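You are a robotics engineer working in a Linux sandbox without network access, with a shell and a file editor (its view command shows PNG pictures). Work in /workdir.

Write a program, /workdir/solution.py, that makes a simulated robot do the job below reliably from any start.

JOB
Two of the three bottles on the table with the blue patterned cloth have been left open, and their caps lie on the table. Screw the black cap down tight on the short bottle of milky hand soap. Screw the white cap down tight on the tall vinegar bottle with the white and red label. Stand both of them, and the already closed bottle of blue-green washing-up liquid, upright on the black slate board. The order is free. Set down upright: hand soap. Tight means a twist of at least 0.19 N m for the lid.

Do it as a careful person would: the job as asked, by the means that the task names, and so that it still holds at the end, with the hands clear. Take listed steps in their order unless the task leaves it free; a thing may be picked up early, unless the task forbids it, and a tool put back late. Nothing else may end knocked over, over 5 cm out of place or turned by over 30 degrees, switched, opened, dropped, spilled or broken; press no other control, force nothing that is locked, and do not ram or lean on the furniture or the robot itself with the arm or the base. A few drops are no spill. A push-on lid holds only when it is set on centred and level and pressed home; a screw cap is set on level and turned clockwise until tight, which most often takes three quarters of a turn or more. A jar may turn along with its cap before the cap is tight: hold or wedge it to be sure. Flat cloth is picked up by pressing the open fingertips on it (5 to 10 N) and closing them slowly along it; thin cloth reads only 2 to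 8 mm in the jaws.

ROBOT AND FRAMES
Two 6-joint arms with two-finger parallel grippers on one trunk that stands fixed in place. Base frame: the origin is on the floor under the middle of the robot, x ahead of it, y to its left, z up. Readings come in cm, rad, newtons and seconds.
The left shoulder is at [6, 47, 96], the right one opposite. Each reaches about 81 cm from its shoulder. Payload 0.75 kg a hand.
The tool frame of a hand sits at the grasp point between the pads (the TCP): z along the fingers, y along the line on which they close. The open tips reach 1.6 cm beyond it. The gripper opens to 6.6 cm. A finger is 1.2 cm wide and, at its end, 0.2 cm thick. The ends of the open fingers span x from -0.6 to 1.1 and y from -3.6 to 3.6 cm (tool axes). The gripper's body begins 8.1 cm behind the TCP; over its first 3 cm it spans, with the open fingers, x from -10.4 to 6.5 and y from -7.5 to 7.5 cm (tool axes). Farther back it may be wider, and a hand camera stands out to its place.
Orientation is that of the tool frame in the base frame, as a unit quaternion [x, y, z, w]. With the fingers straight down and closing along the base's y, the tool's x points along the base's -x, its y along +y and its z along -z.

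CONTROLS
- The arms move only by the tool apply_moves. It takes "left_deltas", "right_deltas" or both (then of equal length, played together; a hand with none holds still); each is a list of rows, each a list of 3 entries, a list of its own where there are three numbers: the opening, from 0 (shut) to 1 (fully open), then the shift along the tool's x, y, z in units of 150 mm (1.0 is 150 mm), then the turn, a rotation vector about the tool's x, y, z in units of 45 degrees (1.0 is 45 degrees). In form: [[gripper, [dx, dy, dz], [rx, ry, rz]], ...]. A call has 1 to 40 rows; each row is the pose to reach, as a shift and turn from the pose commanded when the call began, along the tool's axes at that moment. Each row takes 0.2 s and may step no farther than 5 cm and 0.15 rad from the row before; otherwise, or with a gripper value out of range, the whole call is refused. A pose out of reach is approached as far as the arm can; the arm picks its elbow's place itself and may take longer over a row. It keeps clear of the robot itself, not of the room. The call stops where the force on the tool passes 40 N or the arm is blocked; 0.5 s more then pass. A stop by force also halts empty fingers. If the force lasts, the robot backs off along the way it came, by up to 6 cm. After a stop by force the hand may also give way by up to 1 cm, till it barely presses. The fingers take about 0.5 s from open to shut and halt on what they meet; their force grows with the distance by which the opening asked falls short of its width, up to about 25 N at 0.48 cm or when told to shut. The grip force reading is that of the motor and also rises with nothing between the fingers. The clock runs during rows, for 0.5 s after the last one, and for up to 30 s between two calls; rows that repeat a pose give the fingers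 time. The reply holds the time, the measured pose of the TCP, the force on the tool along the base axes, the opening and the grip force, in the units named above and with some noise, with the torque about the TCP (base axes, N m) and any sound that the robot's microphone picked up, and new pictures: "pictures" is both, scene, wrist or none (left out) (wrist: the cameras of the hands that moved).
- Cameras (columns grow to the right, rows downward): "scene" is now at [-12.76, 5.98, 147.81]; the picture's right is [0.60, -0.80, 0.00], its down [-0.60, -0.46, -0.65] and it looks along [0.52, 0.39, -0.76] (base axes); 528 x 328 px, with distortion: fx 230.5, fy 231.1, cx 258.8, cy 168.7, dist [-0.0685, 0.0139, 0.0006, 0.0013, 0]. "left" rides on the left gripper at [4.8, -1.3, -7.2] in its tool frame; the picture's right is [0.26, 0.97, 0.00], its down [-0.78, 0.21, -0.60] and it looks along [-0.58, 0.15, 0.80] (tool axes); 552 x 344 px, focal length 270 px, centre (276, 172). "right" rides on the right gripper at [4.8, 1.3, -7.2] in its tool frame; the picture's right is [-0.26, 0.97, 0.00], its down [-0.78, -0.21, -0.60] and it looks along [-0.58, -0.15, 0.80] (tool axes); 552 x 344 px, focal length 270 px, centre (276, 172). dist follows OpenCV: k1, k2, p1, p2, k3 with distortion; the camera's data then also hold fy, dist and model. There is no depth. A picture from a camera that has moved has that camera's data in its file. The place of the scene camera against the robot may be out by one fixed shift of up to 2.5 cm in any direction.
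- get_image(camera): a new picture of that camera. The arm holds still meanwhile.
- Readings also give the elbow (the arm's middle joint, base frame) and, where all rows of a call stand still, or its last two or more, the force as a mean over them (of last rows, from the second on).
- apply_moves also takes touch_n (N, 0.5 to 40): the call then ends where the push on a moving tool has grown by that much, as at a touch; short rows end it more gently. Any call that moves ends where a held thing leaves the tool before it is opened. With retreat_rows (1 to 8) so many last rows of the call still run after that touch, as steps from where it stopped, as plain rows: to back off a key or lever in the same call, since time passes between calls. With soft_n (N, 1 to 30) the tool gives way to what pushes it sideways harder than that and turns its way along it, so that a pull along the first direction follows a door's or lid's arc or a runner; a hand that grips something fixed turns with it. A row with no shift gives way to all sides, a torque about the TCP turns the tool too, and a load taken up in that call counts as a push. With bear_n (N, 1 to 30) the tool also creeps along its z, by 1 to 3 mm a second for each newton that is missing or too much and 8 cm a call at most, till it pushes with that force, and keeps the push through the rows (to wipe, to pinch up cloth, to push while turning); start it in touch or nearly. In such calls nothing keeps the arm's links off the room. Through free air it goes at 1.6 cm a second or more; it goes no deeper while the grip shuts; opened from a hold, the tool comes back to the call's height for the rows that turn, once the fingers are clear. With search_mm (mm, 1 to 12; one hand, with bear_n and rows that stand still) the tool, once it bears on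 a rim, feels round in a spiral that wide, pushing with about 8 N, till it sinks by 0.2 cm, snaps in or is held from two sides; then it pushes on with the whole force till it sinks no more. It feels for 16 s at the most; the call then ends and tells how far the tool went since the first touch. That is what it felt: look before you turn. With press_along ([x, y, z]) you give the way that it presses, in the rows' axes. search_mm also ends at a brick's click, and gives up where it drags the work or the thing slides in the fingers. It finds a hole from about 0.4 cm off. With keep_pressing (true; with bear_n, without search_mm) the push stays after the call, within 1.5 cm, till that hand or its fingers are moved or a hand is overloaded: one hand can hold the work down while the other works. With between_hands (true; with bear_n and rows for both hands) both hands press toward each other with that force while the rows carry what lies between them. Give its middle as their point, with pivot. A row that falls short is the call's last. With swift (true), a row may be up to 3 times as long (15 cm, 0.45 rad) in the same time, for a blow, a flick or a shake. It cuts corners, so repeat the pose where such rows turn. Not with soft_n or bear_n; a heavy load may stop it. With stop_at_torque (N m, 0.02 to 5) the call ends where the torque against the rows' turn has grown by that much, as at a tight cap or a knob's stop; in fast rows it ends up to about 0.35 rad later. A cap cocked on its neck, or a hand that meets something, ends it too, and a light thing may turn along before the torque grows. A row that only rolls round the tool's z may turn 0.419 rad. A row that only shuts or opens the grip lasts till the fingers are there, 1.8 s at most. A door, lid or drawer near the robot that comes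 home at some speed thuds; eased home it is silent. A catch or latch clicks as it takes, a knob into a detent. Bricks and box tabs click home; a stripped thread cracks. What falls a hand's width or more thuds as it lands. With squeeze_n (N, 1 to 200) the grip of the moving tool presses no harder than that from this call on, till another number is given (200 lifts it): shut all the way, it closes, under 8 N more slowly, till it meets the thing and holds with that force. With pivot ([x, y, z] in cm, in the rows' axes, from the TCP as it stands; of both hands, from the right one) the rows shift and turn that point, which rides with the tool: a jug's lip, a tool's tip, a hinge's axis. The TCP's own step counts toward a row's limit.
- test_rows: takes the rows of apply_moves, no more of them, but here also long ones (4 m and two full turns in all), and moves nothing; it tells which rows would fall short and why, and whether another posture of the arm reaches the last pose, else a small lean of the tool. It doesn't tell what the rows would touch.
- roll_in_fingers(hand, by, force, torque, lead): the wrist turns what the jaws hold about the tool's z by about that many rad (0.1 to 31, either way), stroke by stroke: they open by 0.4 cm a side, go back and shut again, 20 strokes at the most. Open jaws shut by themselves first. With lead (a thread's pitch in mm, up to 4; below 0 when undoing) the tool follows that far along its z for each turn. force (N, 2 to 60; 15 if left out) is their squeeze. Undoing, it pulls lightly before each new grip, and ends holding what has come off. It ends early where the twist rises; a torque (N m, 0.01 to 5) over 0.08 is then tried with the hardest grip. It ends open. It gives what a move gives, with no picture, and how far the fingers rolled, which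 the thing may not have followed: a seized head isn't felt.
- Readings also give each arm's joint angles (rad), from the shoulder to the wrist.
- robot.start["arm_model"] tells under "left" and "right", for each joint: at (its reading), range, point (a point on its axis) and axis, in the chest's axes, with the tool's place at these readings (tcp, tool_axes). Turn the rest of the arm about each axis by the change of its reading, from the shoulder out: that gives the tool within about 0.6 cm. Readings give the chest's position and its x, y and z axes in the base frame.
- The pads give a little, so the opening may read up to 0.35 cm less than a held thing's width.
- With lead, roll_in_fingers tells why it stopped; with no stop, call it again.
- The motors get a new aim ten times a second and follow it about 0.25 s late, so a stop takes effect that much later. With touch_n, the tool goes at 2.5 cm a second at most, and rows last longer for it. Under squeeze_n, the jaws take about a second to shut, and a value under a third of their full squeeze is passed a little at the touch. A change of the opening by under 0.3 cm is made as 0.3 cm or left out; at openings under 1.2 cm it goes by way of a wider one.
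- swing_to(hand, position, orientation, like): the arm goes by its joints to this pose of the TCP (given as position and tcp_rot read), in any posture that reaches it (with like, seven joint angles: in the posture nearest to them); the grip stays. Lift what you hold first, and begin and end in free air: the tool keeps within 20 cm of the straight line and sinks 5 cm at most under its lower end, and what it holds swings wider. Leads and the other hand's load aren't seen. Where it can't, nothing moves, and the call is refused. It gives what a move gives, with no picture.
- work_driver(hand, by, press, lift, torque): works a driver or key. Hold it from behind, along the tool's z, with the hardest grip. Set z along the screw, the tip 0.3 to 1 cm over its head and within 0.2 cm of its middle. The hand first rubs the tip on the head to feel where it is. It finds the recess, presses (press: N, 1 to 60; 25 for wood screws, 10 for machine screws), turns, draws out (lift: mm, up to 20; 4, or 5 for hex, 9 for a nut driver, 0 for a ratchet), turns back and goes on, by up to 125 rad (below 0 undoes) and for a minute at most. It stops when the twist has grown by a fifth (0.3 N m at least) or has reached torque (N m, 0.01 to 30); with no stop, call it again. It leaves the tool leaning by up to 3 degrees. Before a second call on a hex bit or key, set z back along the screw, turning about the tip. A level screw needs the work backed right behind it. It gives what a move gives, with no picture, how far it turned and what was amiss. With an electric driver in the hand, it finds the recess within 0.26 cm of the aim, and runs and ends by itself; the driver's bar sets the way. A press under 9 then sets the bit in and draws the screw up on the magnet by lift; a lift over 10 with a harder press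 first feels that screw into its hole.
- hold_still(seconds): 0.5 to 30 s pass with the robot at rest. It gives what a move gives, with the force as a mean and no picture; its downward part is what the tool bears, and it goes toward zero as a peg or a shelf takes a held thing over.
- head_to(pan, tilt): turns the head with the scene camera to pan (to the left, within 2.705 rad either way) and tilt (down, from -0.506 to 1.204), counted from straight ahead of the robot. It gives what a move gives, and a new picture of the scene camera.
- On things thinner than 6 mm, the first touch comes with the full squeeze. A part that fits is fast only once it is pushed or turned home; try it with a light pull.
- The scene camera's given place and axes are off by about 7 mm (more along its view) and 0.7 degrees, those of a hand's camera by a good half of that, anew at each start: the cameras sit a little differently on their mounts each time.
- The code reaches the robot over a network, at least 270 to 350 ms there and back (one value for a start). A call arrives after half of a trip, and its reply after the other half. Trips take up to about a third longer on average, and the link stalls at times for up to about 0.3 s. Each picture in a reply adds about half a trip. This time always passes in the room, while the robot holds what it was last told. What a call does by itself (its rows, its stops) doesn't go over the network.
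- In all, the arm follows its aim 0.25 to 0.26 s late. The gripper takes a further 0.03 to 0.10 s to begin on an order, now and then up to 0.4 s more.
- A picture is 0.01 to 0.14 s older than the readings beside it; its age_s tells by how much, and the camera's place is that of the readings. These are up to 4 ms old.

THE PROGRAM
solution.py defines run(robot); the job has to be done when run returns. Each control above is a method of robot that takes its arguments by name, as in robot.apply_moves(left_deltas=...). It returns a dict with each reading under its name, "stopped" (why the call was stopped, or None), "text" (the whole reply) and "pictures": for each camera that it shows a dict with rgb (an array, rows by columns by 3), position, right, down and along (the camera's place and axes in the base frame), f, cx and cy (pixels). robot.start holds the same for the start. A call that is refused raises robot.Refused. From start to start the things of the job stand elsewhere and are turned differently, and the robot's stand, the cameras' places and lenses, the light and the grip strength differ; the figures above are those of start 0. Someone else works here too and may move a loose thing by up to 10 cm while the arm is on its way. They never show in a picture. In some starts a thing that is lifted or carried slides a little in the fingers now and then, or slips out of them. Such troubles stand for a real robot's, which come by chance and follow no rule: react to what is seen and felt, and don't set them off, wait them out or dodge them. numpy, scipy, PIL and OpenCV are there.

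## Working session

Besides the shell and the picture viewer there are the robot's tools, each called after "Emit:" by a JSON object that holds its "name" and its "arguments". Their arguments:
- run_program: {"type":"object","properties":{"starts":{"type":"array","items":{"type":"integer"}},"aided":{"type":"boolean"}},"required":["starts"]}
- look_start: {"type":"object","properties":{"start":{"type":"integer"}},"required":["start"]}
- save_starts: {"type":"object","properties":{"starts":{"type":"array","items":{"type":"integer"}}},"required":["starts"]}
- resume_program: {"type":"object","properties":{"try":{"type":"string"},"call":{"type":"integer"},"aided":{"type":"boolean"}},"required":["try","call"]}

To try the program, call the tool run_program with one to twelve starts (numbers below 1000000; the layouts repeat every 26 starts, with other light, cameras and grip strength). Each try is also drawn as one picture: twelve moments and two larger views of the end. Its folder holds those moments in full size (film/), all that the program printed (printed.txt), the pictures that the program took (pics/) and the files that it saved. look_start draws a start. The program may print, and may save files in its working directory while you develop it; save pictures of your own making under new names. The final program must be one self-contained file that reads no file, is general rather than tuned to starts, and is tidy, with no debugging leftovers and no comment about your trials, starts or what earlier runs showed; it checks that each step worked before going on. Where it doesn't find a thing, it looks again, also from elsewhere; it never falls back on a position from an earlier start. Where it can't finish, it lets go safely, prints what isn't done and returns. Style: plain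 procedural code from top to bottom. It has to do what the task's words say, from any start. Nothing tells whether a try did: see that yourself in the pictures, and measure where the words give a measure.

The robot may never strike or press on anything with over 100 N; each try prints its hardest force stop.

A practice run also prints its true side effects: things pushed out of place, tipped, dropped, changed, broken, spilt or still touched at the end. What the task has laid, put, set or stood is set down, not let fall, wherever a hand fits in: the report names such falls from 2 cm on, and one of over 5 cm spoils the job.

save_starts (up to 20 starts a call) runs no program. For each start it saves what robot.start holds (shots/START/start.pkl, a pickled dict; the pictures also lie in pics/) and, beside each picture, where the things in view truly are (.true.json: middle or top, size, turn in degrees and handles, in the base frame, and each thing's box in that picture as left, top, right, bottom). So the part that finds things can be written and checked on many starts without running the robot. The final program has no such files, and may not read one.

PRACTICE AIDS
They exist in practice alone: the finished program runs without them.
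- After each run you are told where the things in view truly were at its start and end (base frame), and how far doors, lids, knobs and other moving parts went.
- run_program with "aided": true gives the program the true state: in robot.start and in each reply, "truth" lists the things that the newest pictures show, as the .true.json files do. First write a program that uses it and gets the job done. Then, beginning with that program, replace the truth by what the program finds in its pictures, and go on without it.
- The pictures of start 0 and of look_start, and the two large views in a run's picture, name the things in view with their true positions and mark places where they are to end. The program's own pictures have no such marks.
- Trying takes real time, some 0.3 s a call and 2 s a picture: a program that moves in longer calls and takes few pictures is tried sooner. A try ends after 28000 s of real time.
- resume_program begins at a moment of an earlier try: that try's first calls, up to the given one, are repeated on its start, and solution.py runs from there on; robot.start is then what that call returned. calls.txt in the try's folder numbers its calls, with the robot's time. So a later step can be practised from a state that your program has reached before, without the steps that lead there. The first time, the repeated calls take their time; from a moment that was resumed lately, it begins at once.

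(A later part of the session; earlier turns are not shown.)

View /workdir/pics/t.png

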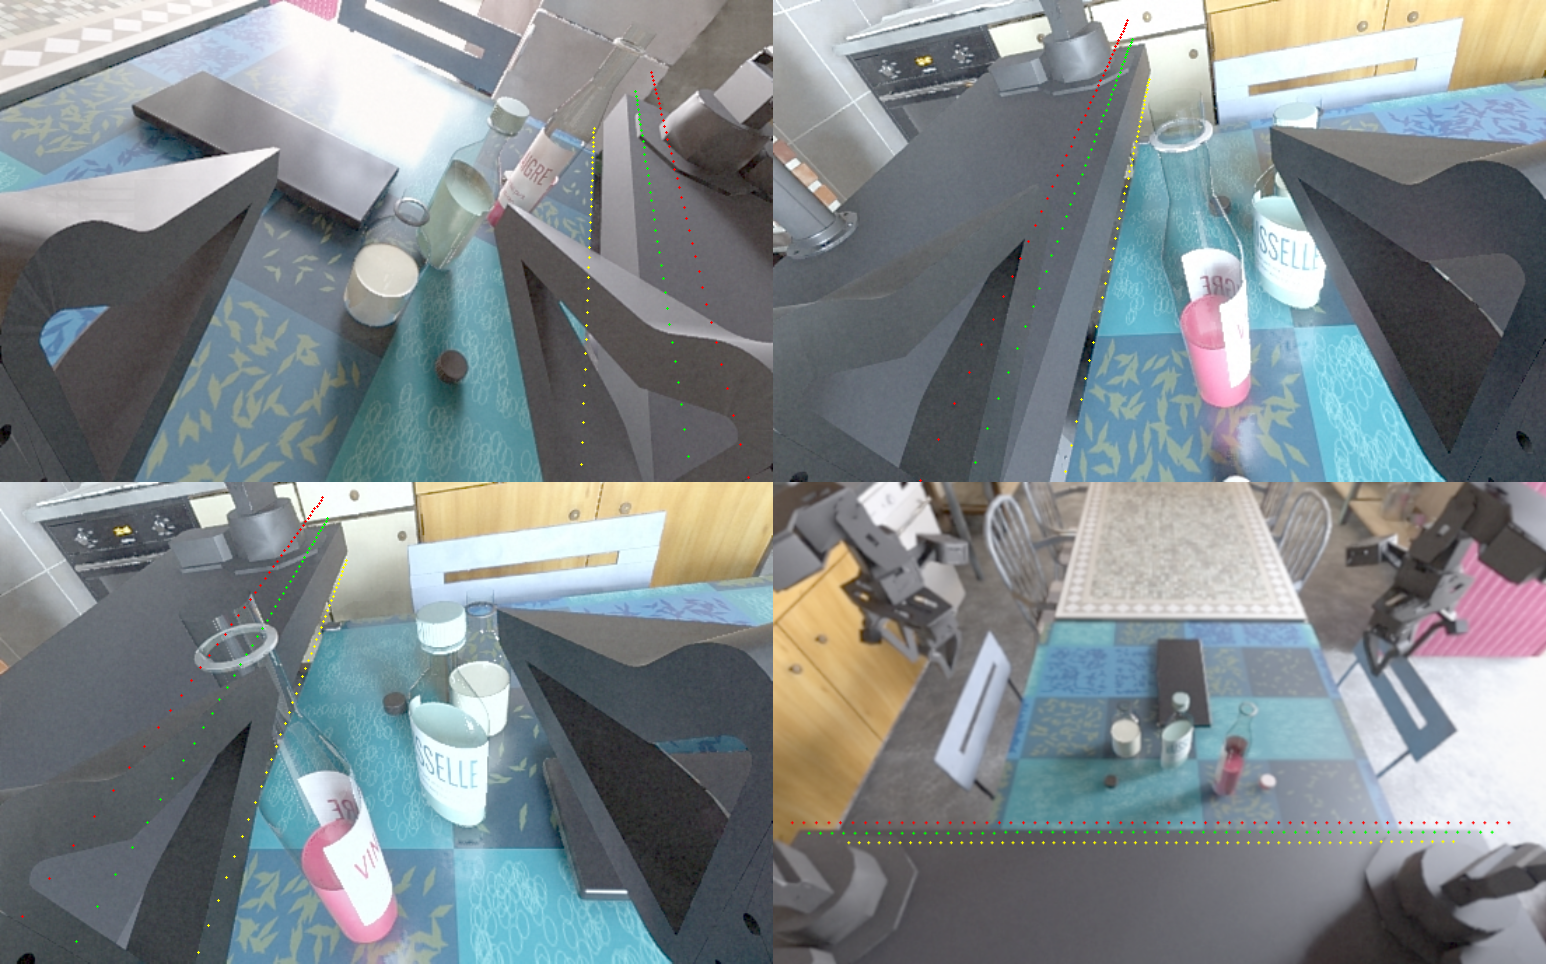

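```bash
cd /workdir/dev; ls -la; cat p0_head.py p1_kin.py p2_motion.py
```

```text
total 43304
drwxr-xr-x 2 agent agent     4096 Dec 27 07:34 .
drwxr-xr-x 7 agent agent     4096 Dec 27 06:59 ..
-rw-r--r-- 1 agent agent 44216751 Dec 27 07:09 V.pkl
-rw-r--r-- 1 agent agent     1127 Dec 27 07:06 chk1.py
-rw-r--r-- 1 agent agent      626 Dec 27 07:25 devhook.py
-rw-r--r-- 1 agent agent     1452 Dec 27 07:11 fitj.py
-rw-r--r-- 1 agent agent     2300 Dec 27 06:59 kin.py
-rw-r--r-- 1 agent agent      874 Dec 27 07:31 offl.py
-rw-r--r-- 1 agent agent     1142 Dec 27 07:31 p0_head.py
-rw-r--r-- 1 agent agent     4518 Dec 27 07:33 p1_kin.py
-rw-r--r-- 1 agent agent     2305 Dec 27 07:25 p2_motion.py
-rw-r--r-- 1 agent agent    10365 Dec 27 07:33 p3_vision.py
-rw-r--r-- 1 agent agent     1216 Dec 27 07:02 probe1.py
-rw-r--r-- 1 agent agent      523 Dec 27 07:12 probe2.py
-rw-r--r-- 1 agent agent      550 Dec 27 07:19 probe3.py
-rw-r--r-- 1 agent agent      876 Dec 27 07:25 probe4.py
-rw-r--r-- 1 agent agent     1254 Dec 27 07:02 probelib.py
-rw-r--r-- 1 agent agent     3047 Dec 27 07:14 probelib2.py
-rw-r--r-- 1 agent agent      807 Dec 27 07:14 showlog.py
-rw-r--r-- 1 agent agent     4818 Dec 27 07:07 slam0.py
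-rw-r--r-- 1 agent agent     1369 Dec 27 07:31 t_cal.py
-rw-r--r-- 1 agent agent      710 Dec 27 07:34 t_plate.py
-rw-r--r-- 1 agent agent     1084 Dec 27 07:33 t_prof.py
-rw-r--r-- 1 agent agent      448 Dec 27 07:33 t_prof0.py
-rw-r--r-- 1 agent agent      504 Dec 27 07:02 tile.py
"""Cap two open bottles and stand all three bottles on the slate board.

Lengths are in cm and angles in rad. The hand cameras are located against the pattern of the
table cloth, which calibrates the joints; all later poses are true poses in the base frame.
"""
import cv2
import numpy as np
from scipy import ndimage, optimize, sparse
from scipy.sparse import csgraph
from scipy.spatial.transform import Rotation

HANDS = ("left", "right")
SIDE = {"left": 1, "right": -1}
OTHER = {"left": "right", "right": "left"}
DOWN = np.pi / 2
UP = np.array([0.0, 0.0, 1.0])
TABLE = 74.9

state = {}
arms = {}
things = {}

# Corners of a finger in the tool's axes, from its inner face outward, with a small margin.
FINGER = np.array([[x, y, z] for x, z, out in ((-0.8, 1.9, 0.5), (0.8, 1.9, 0.5), (-0.9, -1.0, 2.0),
                                              (-2.2, -5.0, 3.5), (2.2, -3.0, 3.5))
                   for y in (-0.2, out)])
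# Joint offsets, sag per N m, and the shift and turn of a hand's camera on its mount.
CALIBRATION_SPREAD = np.r_[[0.03] * 3, [0.08] * 3, [0.006] * 4, [0.4] * 3, [0.006] * 3]
SLACK = np.r_[[0.1] * 3, [0.003] * 3]


# ---------------------------------------------------------------- kinematics

def turn(axis, angle):
    """Rotation matrices about one coordinate axis."""
    angle = np.asarray(angle, float)
    i, j = (axis + 1) % 3, (axis + 2) % 3
    m = np.zeros(angle.shape + (3, 3))
    m[..., axis, axis] = 1
    m[..., i, i] = m[..., j, j] = np.cos(angle)
    m[..., j, i] = np.sin(angle)
    m[..., i, j] = -m[..., j, i]
    return m


def rot_exp(vector):
    return Rotation.from_rotvec(vector).as_matrix()


def rot_log(matrix):
    return Rotation.from_matrix(matrix).as_rotvec()


def tool_axes(yaw, pitch, roll=0.0):
    """Fingers pointing along yaw and down by pitch; a roll of pi puts the camera on top."""
    return turn(2, yaw) @ turn(1, DOWN + np.asarray(pitch)) @ turn(2, roll)


def set_up_arm(hand, start):
    model = start["arm_model"][hand]
    points = np.array(model["point"]) + start["chest position"]
    shoulder, elbow, wrist = points[1], points[3], points[5]
    at = model["at"]
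    radial = np.array([np.cos(at[0]), -SIDE[hand] * np.sin(at[0]), 0.0])
    upper = elbow - shoulder
    limits = np.delete(np.array(model["range"]), 2, axis=0)
    arms[hand] = {
        "shoulder": shoulder,
        "links": (np.linalg.norm(upper), np.linalg.norm(wrist - elbow),
                  np.linalg.norm(np.array(model["tcp"]) - model["point"][5])),
        "crank": np.arctan2(upper @ radial, upper[2]) - at[1],
        "low": limits[:, 0], "high": limits[:, 1],
        "calibration": np.zeros(16), "grip": 1.0, "command": read_pose(hand),
    }


def forward(hand, q):
    """TCP, tool axes, elbow and wrist for joint angles q (..., 6)."""
    arm, sign = arms[hand], -SIDE[hand]
    upper, fore, tool = arm["links"]
    waist = turn(2, sign * q[..., 0])
    elbow = arm["shoulder"] + upper * (waist @ turn(1, q[..., 1] + arm["crank"]))[..., 2]
    forearm = waist @ turn(1, q[..., 1] + q[..., 2])
    wrist = elbow + fore * forearm[..., 2]
    axes = forearm @ turn(2, sign * q[..., 3]) @ turn(1, q[..., 4]) @ turn(2, sign * q[..., 5])
    return wrist + tool * axes[..., 2], axes, elbow, wrist


def inverse(hand, position, axes):
    """Joint angles, elbow up and wrist bent forward; NaN where the pose is out of reach."""
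    arm, sign = arms[hand], -SIDE[hand]
    upper, fore, tool = arm["links"]
    w = np.asarray(position, float) - tool * axes[..., 2] - arm["shoulder"]
    waist = np.arctan2(w[..., 1], w[..., 0])
    cosine = ((w ** 2).sum(-1) - upper ** 2 - fore ** 2) / (2 * upper * fore)
    bend = np.arccos(np.where(np.abs(cosine) < 1, cosine, np.nan))
    lean = (np.arctan2(np.hypot(w[..., 0], w[..., 1]), w[..., 2])
            - np.arctan2(fore * np.sin(bend), upper + fore * np.cos(bend)))
    m = np.swapaxes(turn(2, waist) @ turn(1, lean + bend), -1, -2) @ axes
    return np.stack([sign * waist, lean - arm["crank"], bend + arm["crank"],
                     sign * np.arctan2(m[..., 1, 2], m[..., 0, 2]),
                     np.arccos(np.clip(m[..., 2, 2], -1, 1)),
                     sign * np.arctan2(m[..., 2, 1], -m[..., 2, 0])], -1)


def joint_error(hand, q, calibration):
    """True minus read joint angles: fixed offsets, and sag under the arm's own weight."""
    tcp, axes, elbow, wrist = forward(hand, q)
    shoulder = arms[hand]["shoulder"]
    masses = [(shoulder + elbow) / 2, (elbow + wrist) / 2, (wrist + tcp) / 2]
    waist = turn(2, -SIDE[hand] * q[..., 0])
    forearm = waist @ turn(1, q[..., 1] + q[..., 2])
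    hinges = [(shoulder, waist[..., 1], 0), (elbow, waist[..., 1], 1),
              (wrist, -SIDE[hand] * forearm[..., 2], 2),
              (wrist, (forearm @ turn(2, -SIDE[hand] * q[..., 3]))[..., 1], 2)]
    error = np.zeros(q.shape) + calibration[:6]
    for k, (origin, axis, first) in enumerate(hinges):
        torque = 0.09 * (np.cross(sum(m - origin for m in masses[first:]), -UP) * axis).sum(-1)
        error[..., k + 1] += calibration[6 + k] * torque
    return error


def read_pose(hand):
    reply = state["reply"]
    return (np.array(reply[hand + "_position"], float),
            Rotation.from_quat(reply[hand + "_tcp_rot"]).as_matrix())


def read_joints(hand):
    return inverse(hand, *read_pose(hand))


def joints(hand):
    """The true joint angles."""
    q = read_joints(hand)
    return q + joint_error(hand, q, arms[hand]["calibration"])


def tool_pose(hand):
    """The true pose of the TCP."""
    return forward(hand, joints(hand))[:2]


def finger_gap(hand):
    return state["reply"][hand + "_finger_gap"]


# ---------------------------------------------------------------- motion

def call(control, **arguments):
    reply = getattr(state["robot"], control)(**arguments)
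    if "left_position" in reply:
        state["reply"] = reply
    return reply


def send(hand, positions, axes, **options):
    """One apply_moves call through poses given as the motors count them; True if not stopped."""
    arm = arms[hand]
    origin, frame = arm["command"]
    shifts = (positions - origin) @ frame / 15.0
    turns = rot_log(frame.T @ axes) / (np.pi / 4)
    rows = [[arm["grip"], s.tolist(), t.tolist()] for s, t in zip(shifts, turns)]
    reply = call("apply_moves", **{hand + "_deltas": rows}, **options)
    if reply["stopped"] or "bear_n" in options:
        arm["command"] = read_pose(hand)
    else:
        arm["command"] = positions[-1], axes[-1]
    return not reply["stopped"]


def spaced(hand, path, step):
    """Resample a path of joint angles into rows of at most step cm, eased at both ends."""
    knots = np.arange(len(path))
    fine = np.linspace(0, knots[-1], 30 * len(path))
    q = np.stack([np.interp(fine, knots, column) for column in path.T], -1)
    positions, axes = forward(hand, q)[:2]
    angles = np.linalg.norm(rot_log(np.swapaxes(axes[:-1], 1, 2) @ axes[1:]), axis=1)
    lengths = np.maximum(np.linalg.norm(np.diff(positions, axis=0), axis=1) / step, angles / 0.13)
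    along = np.r_[0, np.cumsum(lengths + 1e-9)]
    weights = np.ones(int(along[-1]) + 2)
    weights[[0, -1]] = 0.5
    marks = np.cumsum(weights) / weights.sum() * along[-1]
    return np.stack([np.interp(marks, along, column) for column in q.T], -1)


def follow(hand, path, step=3.5, **options):
    """Move through true joint angles; after a stop by force, go on slowly from there."""
    path = np.atleast_2d(path)
    path = path - joint_error(hand, path, arms[hand]["calibration"])
    for _ in range(3):
        begin = inverse(hand, *arms[hand]["command"])
        path = spaced(hand, np.vstack([begin, path]), step)
        while len(path) and send(hand, *forward(hand, path[:40])[:2], **options):
            path = path[40:]
        if not len(path):
            return True
        path = path[np.abs(path[:40] - read_joints(hand)).max(1).argmin():]
        step = min(step, 1.0)
    return False
```

```bash
cd /workdir/dev; cat p3_vision.py; cat devhook.py probe4.py offl.py t_cal.py showlog.py tile.py
```

```text
# ---------------------------------------------------------------- cameras and calibration

def new_view(reply, camera):
    """A picture with its camera's pose, and a mask that leaves out the fingers."""
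    picture = reply["pictures"][camera]
    lens = np.array([[picture["f"], 0, picture["cx"] - 0.5],
                     [0, picture.get("fy", picture["f"]), picture["cy"] - 0.5], [0, 0, 1.0]])
    rgb = np.ascontiguousarray(picture["rgb"], np.uint8)
    mask = np.full(rgb.shape[:2], 255, np.uint8)
    if picture.get("dist") is not None:
        rgb, mask = (cv2.undistort(a, lens, np.array(picture["dist"])) for a in (rgb, mask))
    axes = np.array([picture["right"], picture["down"], picture["along"]], float).T
    view = {"camera": camera, "rgb": rgb, "mask": mask, "lens": lens,
            "R": Rotation.from_matrix(axes).as_matrix(), "t": np.array(picture["position"], float)}
    if camera == "scene":
        return view
    tcp, tool = read_pose(camera)
    view.update(q=read_joints(camera), mount=(tool.T @ (view["t"] - tcp), tool.T @ view["R"]))
    view["t"], view["R"] = camera_pose(view, arms[camera]["calibration"])
    tcp, tool = tool_pose(camera)
    for side in (-1, 1):
        corners = (FINGER + [0, finger_gap(camera) / 2, 0]) * [1, side, 1]
        pixels = np.clip(project(view, tcp + corners @ tool.T), -3000, 3000)
        cv2.fillConvexPoly(mask, cv2.convexHull(pixels.astype(np.int32)), 0)
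    if not arms[camera]["calibration"].any():
        view["mask"] = cv2.erode(mask, np.ones((21, 21)))
    return view


def camera_pose(view, calibration):
    """Where a hand's camera is by the arm's calibrated model."""
    hand, q = view["camera"], view["q"]
    tcp, tool = forward(hand, q + joint_error(hand, q, calibration))[:2]
    place, axes = view["mount"]
    return tcp + tool @ (place + calibration[10:13]), tool @ rot_exp(calibration[13:]) @ axes


def project(view, points):
    c = (np.asarray(points, float) - view["t"]) @ view["R"] @ view["lens"].T
    return c[..., :2] / np.maximum(c[..., 2:], 1e-3)


def unproject(view, pixels, z):
    rays = np.c_[pixels, np.ones(len(pixels))] @ np.linalg.inv(view["lens"]).T @ view["R"].T
    return view["t"] + rays * ((z - view["t"][2]) / rays[:, 2:])


def nudged(view, step):
    return {**view, "t": view["t"] + step[:3], "R": rot_exp(step[3:]) @ view["R"]}


def from_above(view, image, z, box, pitch):
    """The picture as it lies on the level plane at z: columns run along x, rows along y."""
    x0, x1, y0, y1 = box
    plane = np.c_[[pitch, 0, 0], [0, pitch, 0], [x0, y0, z] - view["t"]]
    size = int((x1 - x0) / pitch) + 1, int((y1 - y0) / pitch) + 1
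    homography = view["lens"] @ view["R"].T @ plane
    flags = cv2.INTER_LINEAR | cv2.WARP_INVERSE_MAP
    seen = cv2.warpPerspective(view["mask"], homography, size, flags=flags) == 255
    x, y = np.meshgrid(x0 + pitch * np.arange(size[0]) - view["t"][0],
                       y0 + pitch * np.arange(size[1]) - view["t"][1], sparse=True)
    height = view["t"][2] - z
    seen &= x * view["R"][0, 2] + y * view["R"][1, 2] > height * view["R"][2, 2]
    seen &= np.hypot(x, y) < 2.4 * height
    return cv2.warpPerspective(image, homography, size, flags=flags), seen


def cloth_pattern(view, pitch):
    """The cloth's pattern from above, with light and shade evened out."""
    grey = cv2.cvtColor(view["rgb"], cv2.COLOR_RGB2GRAY).astype(np.float32)
    blur = 0.3 * pitch * view["lens"][0, 0] / (view["t"][2] - state["table"])
    grey, seen = from_above(view, cv2.GaussianBlur(grey, (0, 0), blur), state["table"],
                            state["cloth"], pitch)
    weight = seen.astype(np.float32)

    def smooth(image, sigma):
        return (cv2.GaussianBlur(image * weight, (0, 0), sigma)
                / (cv2.GaussianBlur(weight, (0, 0), sigma) + 1e-4))

    grey = np.log(grey + 10)
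    detail = smooth(grey, 0.7) - smooth(grey, 0.9 / pitch)
    return detail / np.sqrt(smooth(detail ** 2, 1.2 / pitch) + 0.02 ** 2) * weight, seen


def cloth_marks(view):
    """Pixels and descriptors of the marks in the cloth's pattern."""
    pitch = 0.14
    pattern, seen = cloth_pattern(view, pitch)
    image = np.clip(128 + 45 * pattern, 0, 255).astype(np.uint8)
    sift = cv2.SIFT_create(1800)
    found = sift.detect(image, cv2.erode(seen.astype(np.uint8), np.ones((9, 9))))
    found = [cv2.KeyPoint(*k.pt, k.size, 0, k.response, k.octave)
             for k in {k.pt: k for k in found}.values()]
    if not found:
        return np.zeros((0, 2)), np.zeros((0, 128), np.float32)
    found, descriptors = sift.compute(image, found)
    places = (np.array([k.pt for k in found]) - 0.25) * pitch + state["cloth"][::2]
    return project(view, np.c_[places, np.full(len(places), state["table"])]), descriptors


def match_marks(places_a, looks_a, places_b, looks_b, reach):
    """Index pairs of marks that look alike, lie within reach and agree on one plane."""
    none = np.zeros(0, int), np.zeros(0, int)
    if min(len(places_a), len(places_b)) < 15:
        return none
    unlike = (looks_a ** 2).sum(1)[:, None] + (looks_b ** 2).sum(1) - 2 * looks_a @ looks_b.T
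    a, b = places_a[:, :2].astype(np.float32), places_b[:, :2].astype(np.float32)
    unlike[(a ** 2).sum(1)[:, None] + (b ** 2).sum(1) - 2 * a @ b.T > reach ** 2] = np.inf
    j = unlike.argmin(1)
    i = np.nonzero((unlike.argmin(0)[j] == np.arange(len(j))) & (unlike.min(1) < 260 ** 2))[0]
    if len(i) < 15:
        return none
    agree = cv2.findHomography(a[i], b[j[i]], cv2.RANSAC, 0.25, maxIters=3000)[1]
    i = i[agree[:, 0] > 0] if agree is not None else i[:0]
    return (i, j[i]) if len(i) >= 15 else none


def slopes(function, size, step=1e-4):
    value = function(np.zeros(size))
    return value, np.stack([(function(step * e) - value) / step for e in np.eye(size)], -1)


def adjust(views, pairs):
    """Fit both arms' calibrations, the table's height and each view's small slack to the matches."""
    spread = np.r_[np.tile(CALIBRATION_SPREAD, 2), 1.0, np.tile(SLACK, len(views))]
    x = np.zeros(len(spread))

    def posed(k, step=np.zeros(23)):
        view = views[k]
        own = x[columns[k]] + step
        t, axes = camera_pose(view, own[:16])
        return nudged({**view, "t": t - own[16] * UP, "R": axes}, own[17:])

    def transfer(a, b, pixels_a, pixels_b):
        return np.r_[project(b, unproject(a, pixels_a, TABLE)) - pixels_b,
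                     project(a, unproject(b, pixels_b, TABLE)) - pixels_a].ravel()

    def offset(moved, view):
        return np.r_[moved["t"] - view["t"], rot_log(moved["R"] @ view["R"].T)]

    columns = [np.r_[16 * HANDS.index(v["camera"]) + np.arange(16), 32, 33 + 6 * k + np.arange(6)]
               for k, v in enumerate(views)]
    for width in (50, 10, 3, 1.5, 1, 1, 1):
        now = [posed(k) for k in range(len(views))]
        chain = np.zeros((len(views), 6, len(x)))
        for k, view in enumerate(now):
            chain[k][:, columns[k]] = slopes(lambda s: offset(posed(k, s), view), 23)[1]
        normal, pull = np.diag(spread ** -2.0), -x / spread ** 2
        for (i, j), pixels in pairs.items():
            error, slope = slopes(
                lambda s: transfer(nudged(now[i], s[:6]), nudged(now[j], s[6:]), *pixels), 12)
            weighted = slope.T / (1 + (error / width) ** 2) / width ** 2
            link = np.vstack(chain[[i, j]])
            normal += link.T @ (weighted @ slope) @ link
            pull -= link.T @ (weighted @ error)
        x += np.linalg.solve(normal, pull)
    state["table"] = TABLE + x[32]
    for k, view in enumerate(views):
        fitted = posed(k)
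        view.update(t=fitted["t"] + x[32] * UP, R=fitted["R"])
    for k, hand in enumerate(HANDS):
        arms[hand]["calibration"] = x[16 * k:16 * k + 16]
    state['dbg']=(x,np.sqrt(np.diag(np.linalg.inv(normal))))


def calibrate(views):
    """Calibrate from overlapping views and keep the cloth's marks as a map. True if it held."""
    for reach in (12.0, 1.5):
        marks = [cloth_marks(view) for view in views]
        places = [unproject(v, m[0], state["table"]) for v, m in zip(views, marks)]
        pairs, shared = {}, [np.zeros(len(p), bool) for p in places]
        for a in range(len(views)):
            for b in range(a):
                i, j = match_marks(places[a], marks[a][1], places[b], marks[b][1], reach)
                if len(i):
                    pairs[a, b] = marks[a][0][i], marks[b][0][j]
                    shared[a][i] = shared[b][j] = True
        adjust(views, pairs)
    state["map"] = (
        np.vstack([unproject(v, m[0][s], state["table"]) for v, m, s in zip(views, marks, shared)]),
        np.vstack([m[1][s] for m, s in zip(marks, shared)]))
    state['dbg2']=[int(s.sum()) for s in shared]
    return all(sum(s.sum() > 40 for v, s in zip(views, shared) if v["camera"] == hand) >= 4
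               for hand in HANDS)


def fit_pose(view, places, pixels, spread):
    """Move the view's camera so that the places fall on their pixels."""
    step = np.zeros(6)
    for width in (10, 3, 1, 1, 1):
        error, slope = slopes(lambda s: (project(nudged(view, step + s), places) - pixels).ravel(), 6)
        weighted = slope.T / (1 + (error / width) ** 2) / width ** 2
        step -= np.linalg.solve(weighted @ slope + np.diag(spread ** -2.0),
                                weighted @ error + step / spread ** 2)
    view.update(nudged(view, step))


def locate(view):
    """Refine a hand camera's pose against the map of the cloth."""
    pixels, looks = cloth_marks(view)
    i, j = match_marks(unproject(view, pixels, state["table"]), looks, *state["map"], 2.5)
    if len(i):
        fit_pose(view, state["map"][0][j], pixels[i], 2.5 * SLACK)
    view['n']=len(i)
    return view


def find_cloth(view):
    """The blue cloth's bounds (x0, x1, y0, y1) in the scene camera's picture, or None."""
    rgb, seen = from_above(view, view["rgb"], TABLE, (25, 80, -80, 80), 1.0)
    rgb = cv2.blur(rgb, (3, 3)).astype(float) + 5
    blue = seen & (rgb[..., 0] < 0.75 * rgb[..., 1:].mean(-1))
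    rows = ndimage.binary_closing(blue.mean(1) > 0.45, np.ones(22))
    labels, count = ndimage.label(rows)
    if not count:
        return None
    y = np.nonzero(labels == 1 + np.bincount(labels)[1:].argmax())[0] - 80.0
    return np.array([18.0, 90.0, y[0], y[-1]]) if len(y) > 50 else None


# ======== development only
import pickle, traceback, time
np.set_printoptions(precision=2,suppress=True,linewidth=200)
LOG=[]
_call=call
def call(control,**a):
    r=_call(control,**a)
    LOG.append((control,r,{k:v for k,v in a.items() if not k.endswith('deltas')}))
    if 'truth' in r: state['truth']=r['truth']
    if r.get('stopped'): print('   [%d] stopped:'%len(LOG),r['stopped'][:150])
    for l in r['text'].split('\n'):
        if 'sound' in l or 'heard' in l or 'microphone' in l: print('   [%d]'%len(LOG),l)
    return r
def dump():
    pickle.dump([('start',state['robot'].start,{})]+LOG,open('log.pkl','wb'))
SURVEY=[(30,30,112,-0.6,DOWN,0),(29,13,112,-0.4,DOWN,0),(33,22,112,-0.9,1.35,1.5),(38,12,113,-1.25,0.95,np.pi),
        (42,6,114,-1.3,0.5,np.pi),(50,16,112,-0.6,1.0,-1.6),(36,32,112,-0.4,1.3,-1.2)]
def survey_pose(hand,k):
    x,y,z,yaw,pitch,roll=SURVEY[k]; s=SIDE[hand]
    return inverse(hand,[x,s*y,z],tool_axes(s*yaw,pitch,s*roll))
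def park(hand): return inverse(hand,[30,SIDE[hand]*47,115],tool_axes(0,DOWN))
def run(robot):
    state.update(robot=robot,reply=robot.start)
    for h in HANDS: set_up_arm(h,robot.start)
    try:
        for h in HANDS: follow(h,park(h))
        call('head_to',pan=0.0,tilt=0.9)
        for h in HANDS:
            for k in range(len(SURVEY)):
                follow(h,survey_pose(h,k)); send(h,*[a[None] for a in arms[h]['command']],pictures='wrist')
            follow(h,park(h))
    except Exception: traceback.print_exc()
    dump()
import sys,pickle,time,os,json,glob
PARTS=['p0_head','p1_kin','p2_motion','p3_vision','p4_detect','p5_plan']
src=''.join(open(f'/workdir/dev/{p}.py').read() for p in PARTS if os.path.exists(f'/workdir/dev/{p}.py'))
exec(compile(src,'parts','exec'))
np.set_printoptions(precision=2,suppress=True,linewidth=200)
def load(run): return pickle.load(open(f'/workdir/runs/{run}/log.pkl','rb'))
def begin(L):
    state.clear(); things.clear(); state.update(reply=L[0][1],table=TABLE)
    for h in HANDS: set_up_arm(h,L[0][1])
def views_of(L,cams=HANDS):
    V=[]
    for n,(c,r,a) in enumerate(L):
        if 'left_position' in r: state['reply']=r
        if n==0: continue
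        for cam in r.get('pictures',{}):
            if cam in cams: V.append(new_view(r,cam)); V[-1]['call']=n; V[-1]['truth']=r.get('truth'); V[-1]['gap']=state['reply'].get(cam+'_finger_gap')
    return V
from offl import *
ims=[]
for run in sys.argv[1:]:
    L=load(run); begin(L)
    S=views_of(L,['scene'])[0]; state['cloth']=find_cloth(S)
    V=views_of(L); t=time.time(); ok=calibrate(V); x,sd=state['dbg']
    print(run,ok,'t %.1f'%(time.time()-t),'cloth',state['cloth'],'table %.2f +- %.2f'%(state['table'],sd[32]),state['dbg2'],len(state['map'][0]))
    for k in (0,16): print('   dq',np.degrees(x[k:k+6]),'sag',np.degrees(x[k+6:k+10]),'X',x[k+10:k+13],sd[k+10:k+13],np.degrees(x[k+13:k+16]))
    sl=x[33:].reshape(-1,6); print('   slack rms',sl[:,:3].std(0),np.degrees(sl[:,3:].std(0)))
    pickle.dump((V,S,dict(state),dict(arms)),open(f'/workdir/runs/{run}/cal.pkl','wb'))
    for h in HANDS:
        v=[v for v in V if v['camera']==h][3]; c=arms[h]['calibration']
        vv=dict(v,t=v['mount'][0]+c[10:13],R=rot_exp(c[13:])@v['mount'][1])
        im=cv2.resize((255*(v['rgb'][:,:,::-1]/255.)**0.6).astype(np.uint8),None,fx=3,fy=3,interpolation=cv2.INTER_CUBIC)
        for sg in (-1,1):
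            for p in [(-0.6,3.3,1.6),(0.6,3.3,1.6),(0,3.3,0)]:
                cv2.circle(im,tuple((project(vv,np.array(p)*[1,sg,1])*3+1).round().astype(int)),2,(0,0,255),-1)
            u=(project(vv,[0,sg*3.3,1.6])*3).astype(int); ims.append(im[u[1]-70:u[1]+70,u[0]-70:u[0]+70])
cv2.imwrite('../pics/t.png',np.hstack([np.vstack(ims[k:k+4]) for k in range(0,len(ims),4)]))
import pickle, sys, cv2, numpy as np
# showlog.py run cam-filter cols scale idx...
L=pickle.load(open(f'../runs/{sys.argv[1]}/log.pkl','rb'))
ims=[]
for n,e in enumerate(L):
    for c,p in e[1].get('pictures',{}).items():
        if c[0] in sys.argv[2]:
            im=(255*(p['rgb'][:,:,::-1]/255.)**0.75).astype(np.uint8); sc=float(sys.argv[4])
            im=cv2.resize(im,(int(552*sc),int(344*sc)),interpolation=cv2.INTER_CUBIC if sc>1 else cv2.INTER_AREA)
            cv2.putText(im,f'{len(ims)} call{n} {c}',(5,15),0,0.5,(0,255,255),1); ims.append(im)
print(len(ims))
if sys.argv[5:]: ims=[ims[int(i)] for i in sys.argv[5:]]
cols=int(sys.argv[3])
while len(ims)%cols: ims.append(np.zeros_like(ims[0]))
cv2.imwrite('../pics/t.png',np.vstack([np.hstack(ims[i:i+cols]) for i in range(0,len(ims),cols)]))
import sys, cv2, numpy as np
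# tile.py out cols scale files...
out,cols,sc=sys.argv[1],int(sys.argv[2]),float(sys.argv[3])
ims=[]
for f in sys.argv[4:]:
    im=cv2.imread(f); im=cv2.resize(im,(int(552*sc),int(344*sc)),interpolation=cv2.INTER_CUBIC if sc>1 else cv2.INTER_AREA)
    cv2.putText(im,f.split('/')[-1][:-4],(5,15),0,0.5,(0,255,255),1); ims.append(im)
while len(ims)%cols: ims.append(np.zeros_like(ims[0]))
cv2.imwrite(out,np.vstack([np.hstack(ims[i:i+cols]) for i in range(0,len(ims),cols)]))
```

```bash
cd /workdir/dev; ls /workdir /workdir/runs /workdir/runs/009_start0
```

```text
/workdir:
dev
mont.py
mont2.py
pics
runs
shots
solution.py
start0
summ.py

/workdir/runs:
003_start1
004_start1
005_start1
006_start1
007_start1
008_start1
009_start0
009_start11
009_start14
009_start2
009_start25
009_start4

/workdir/runs/009_start0:
cal.pkl
calls.txt
film
film.png
log.pkl
pics
printed.txt
solution.py
```

View /workdir/runs/009_start0/film.png

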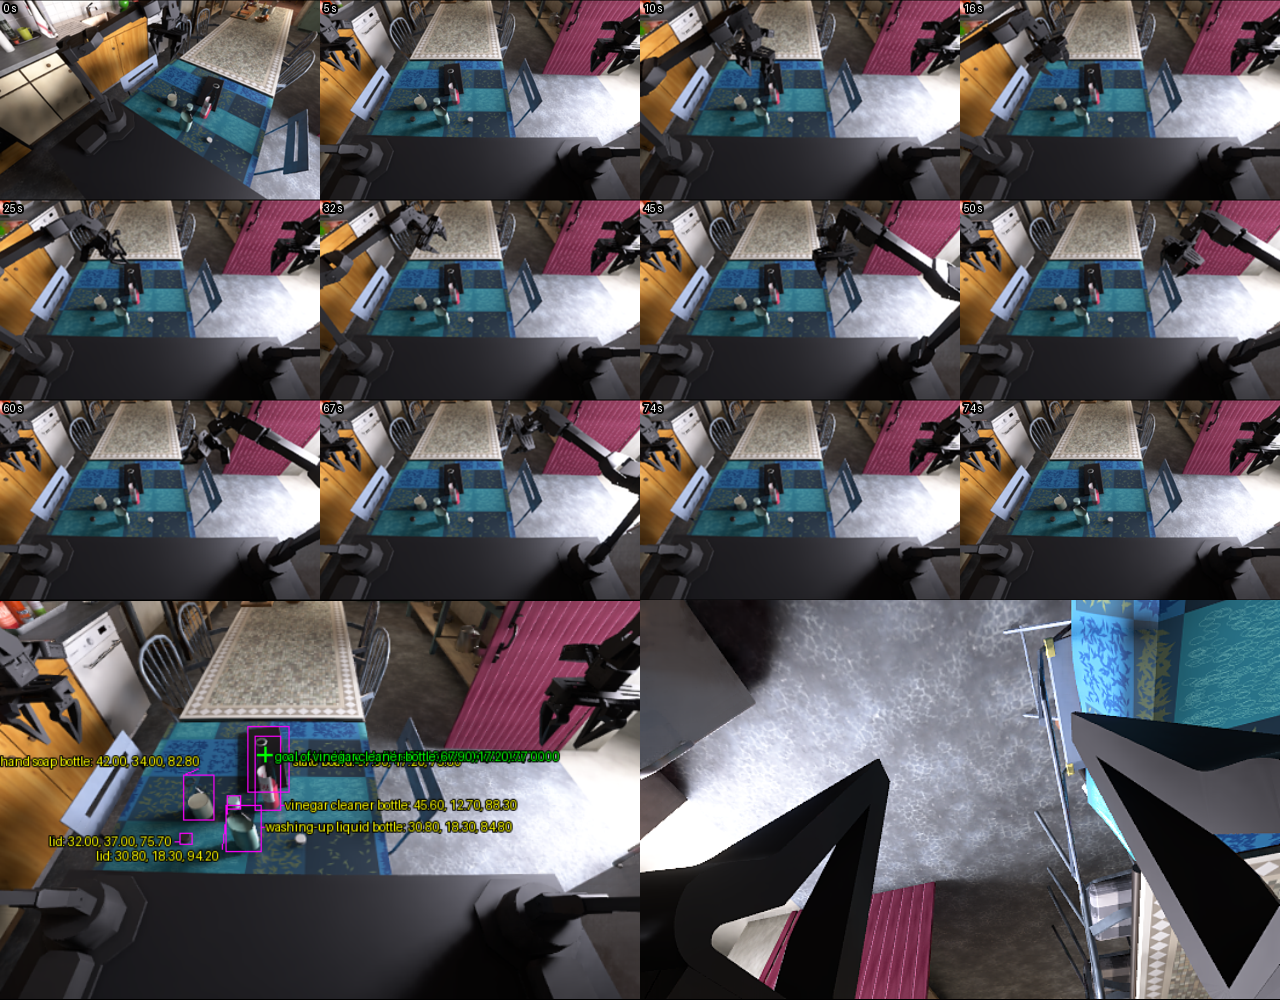

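```bash
cd /workdir/dev; python3 showlog.py 009_start0 lrs 4 0.8
```

```text
18
```

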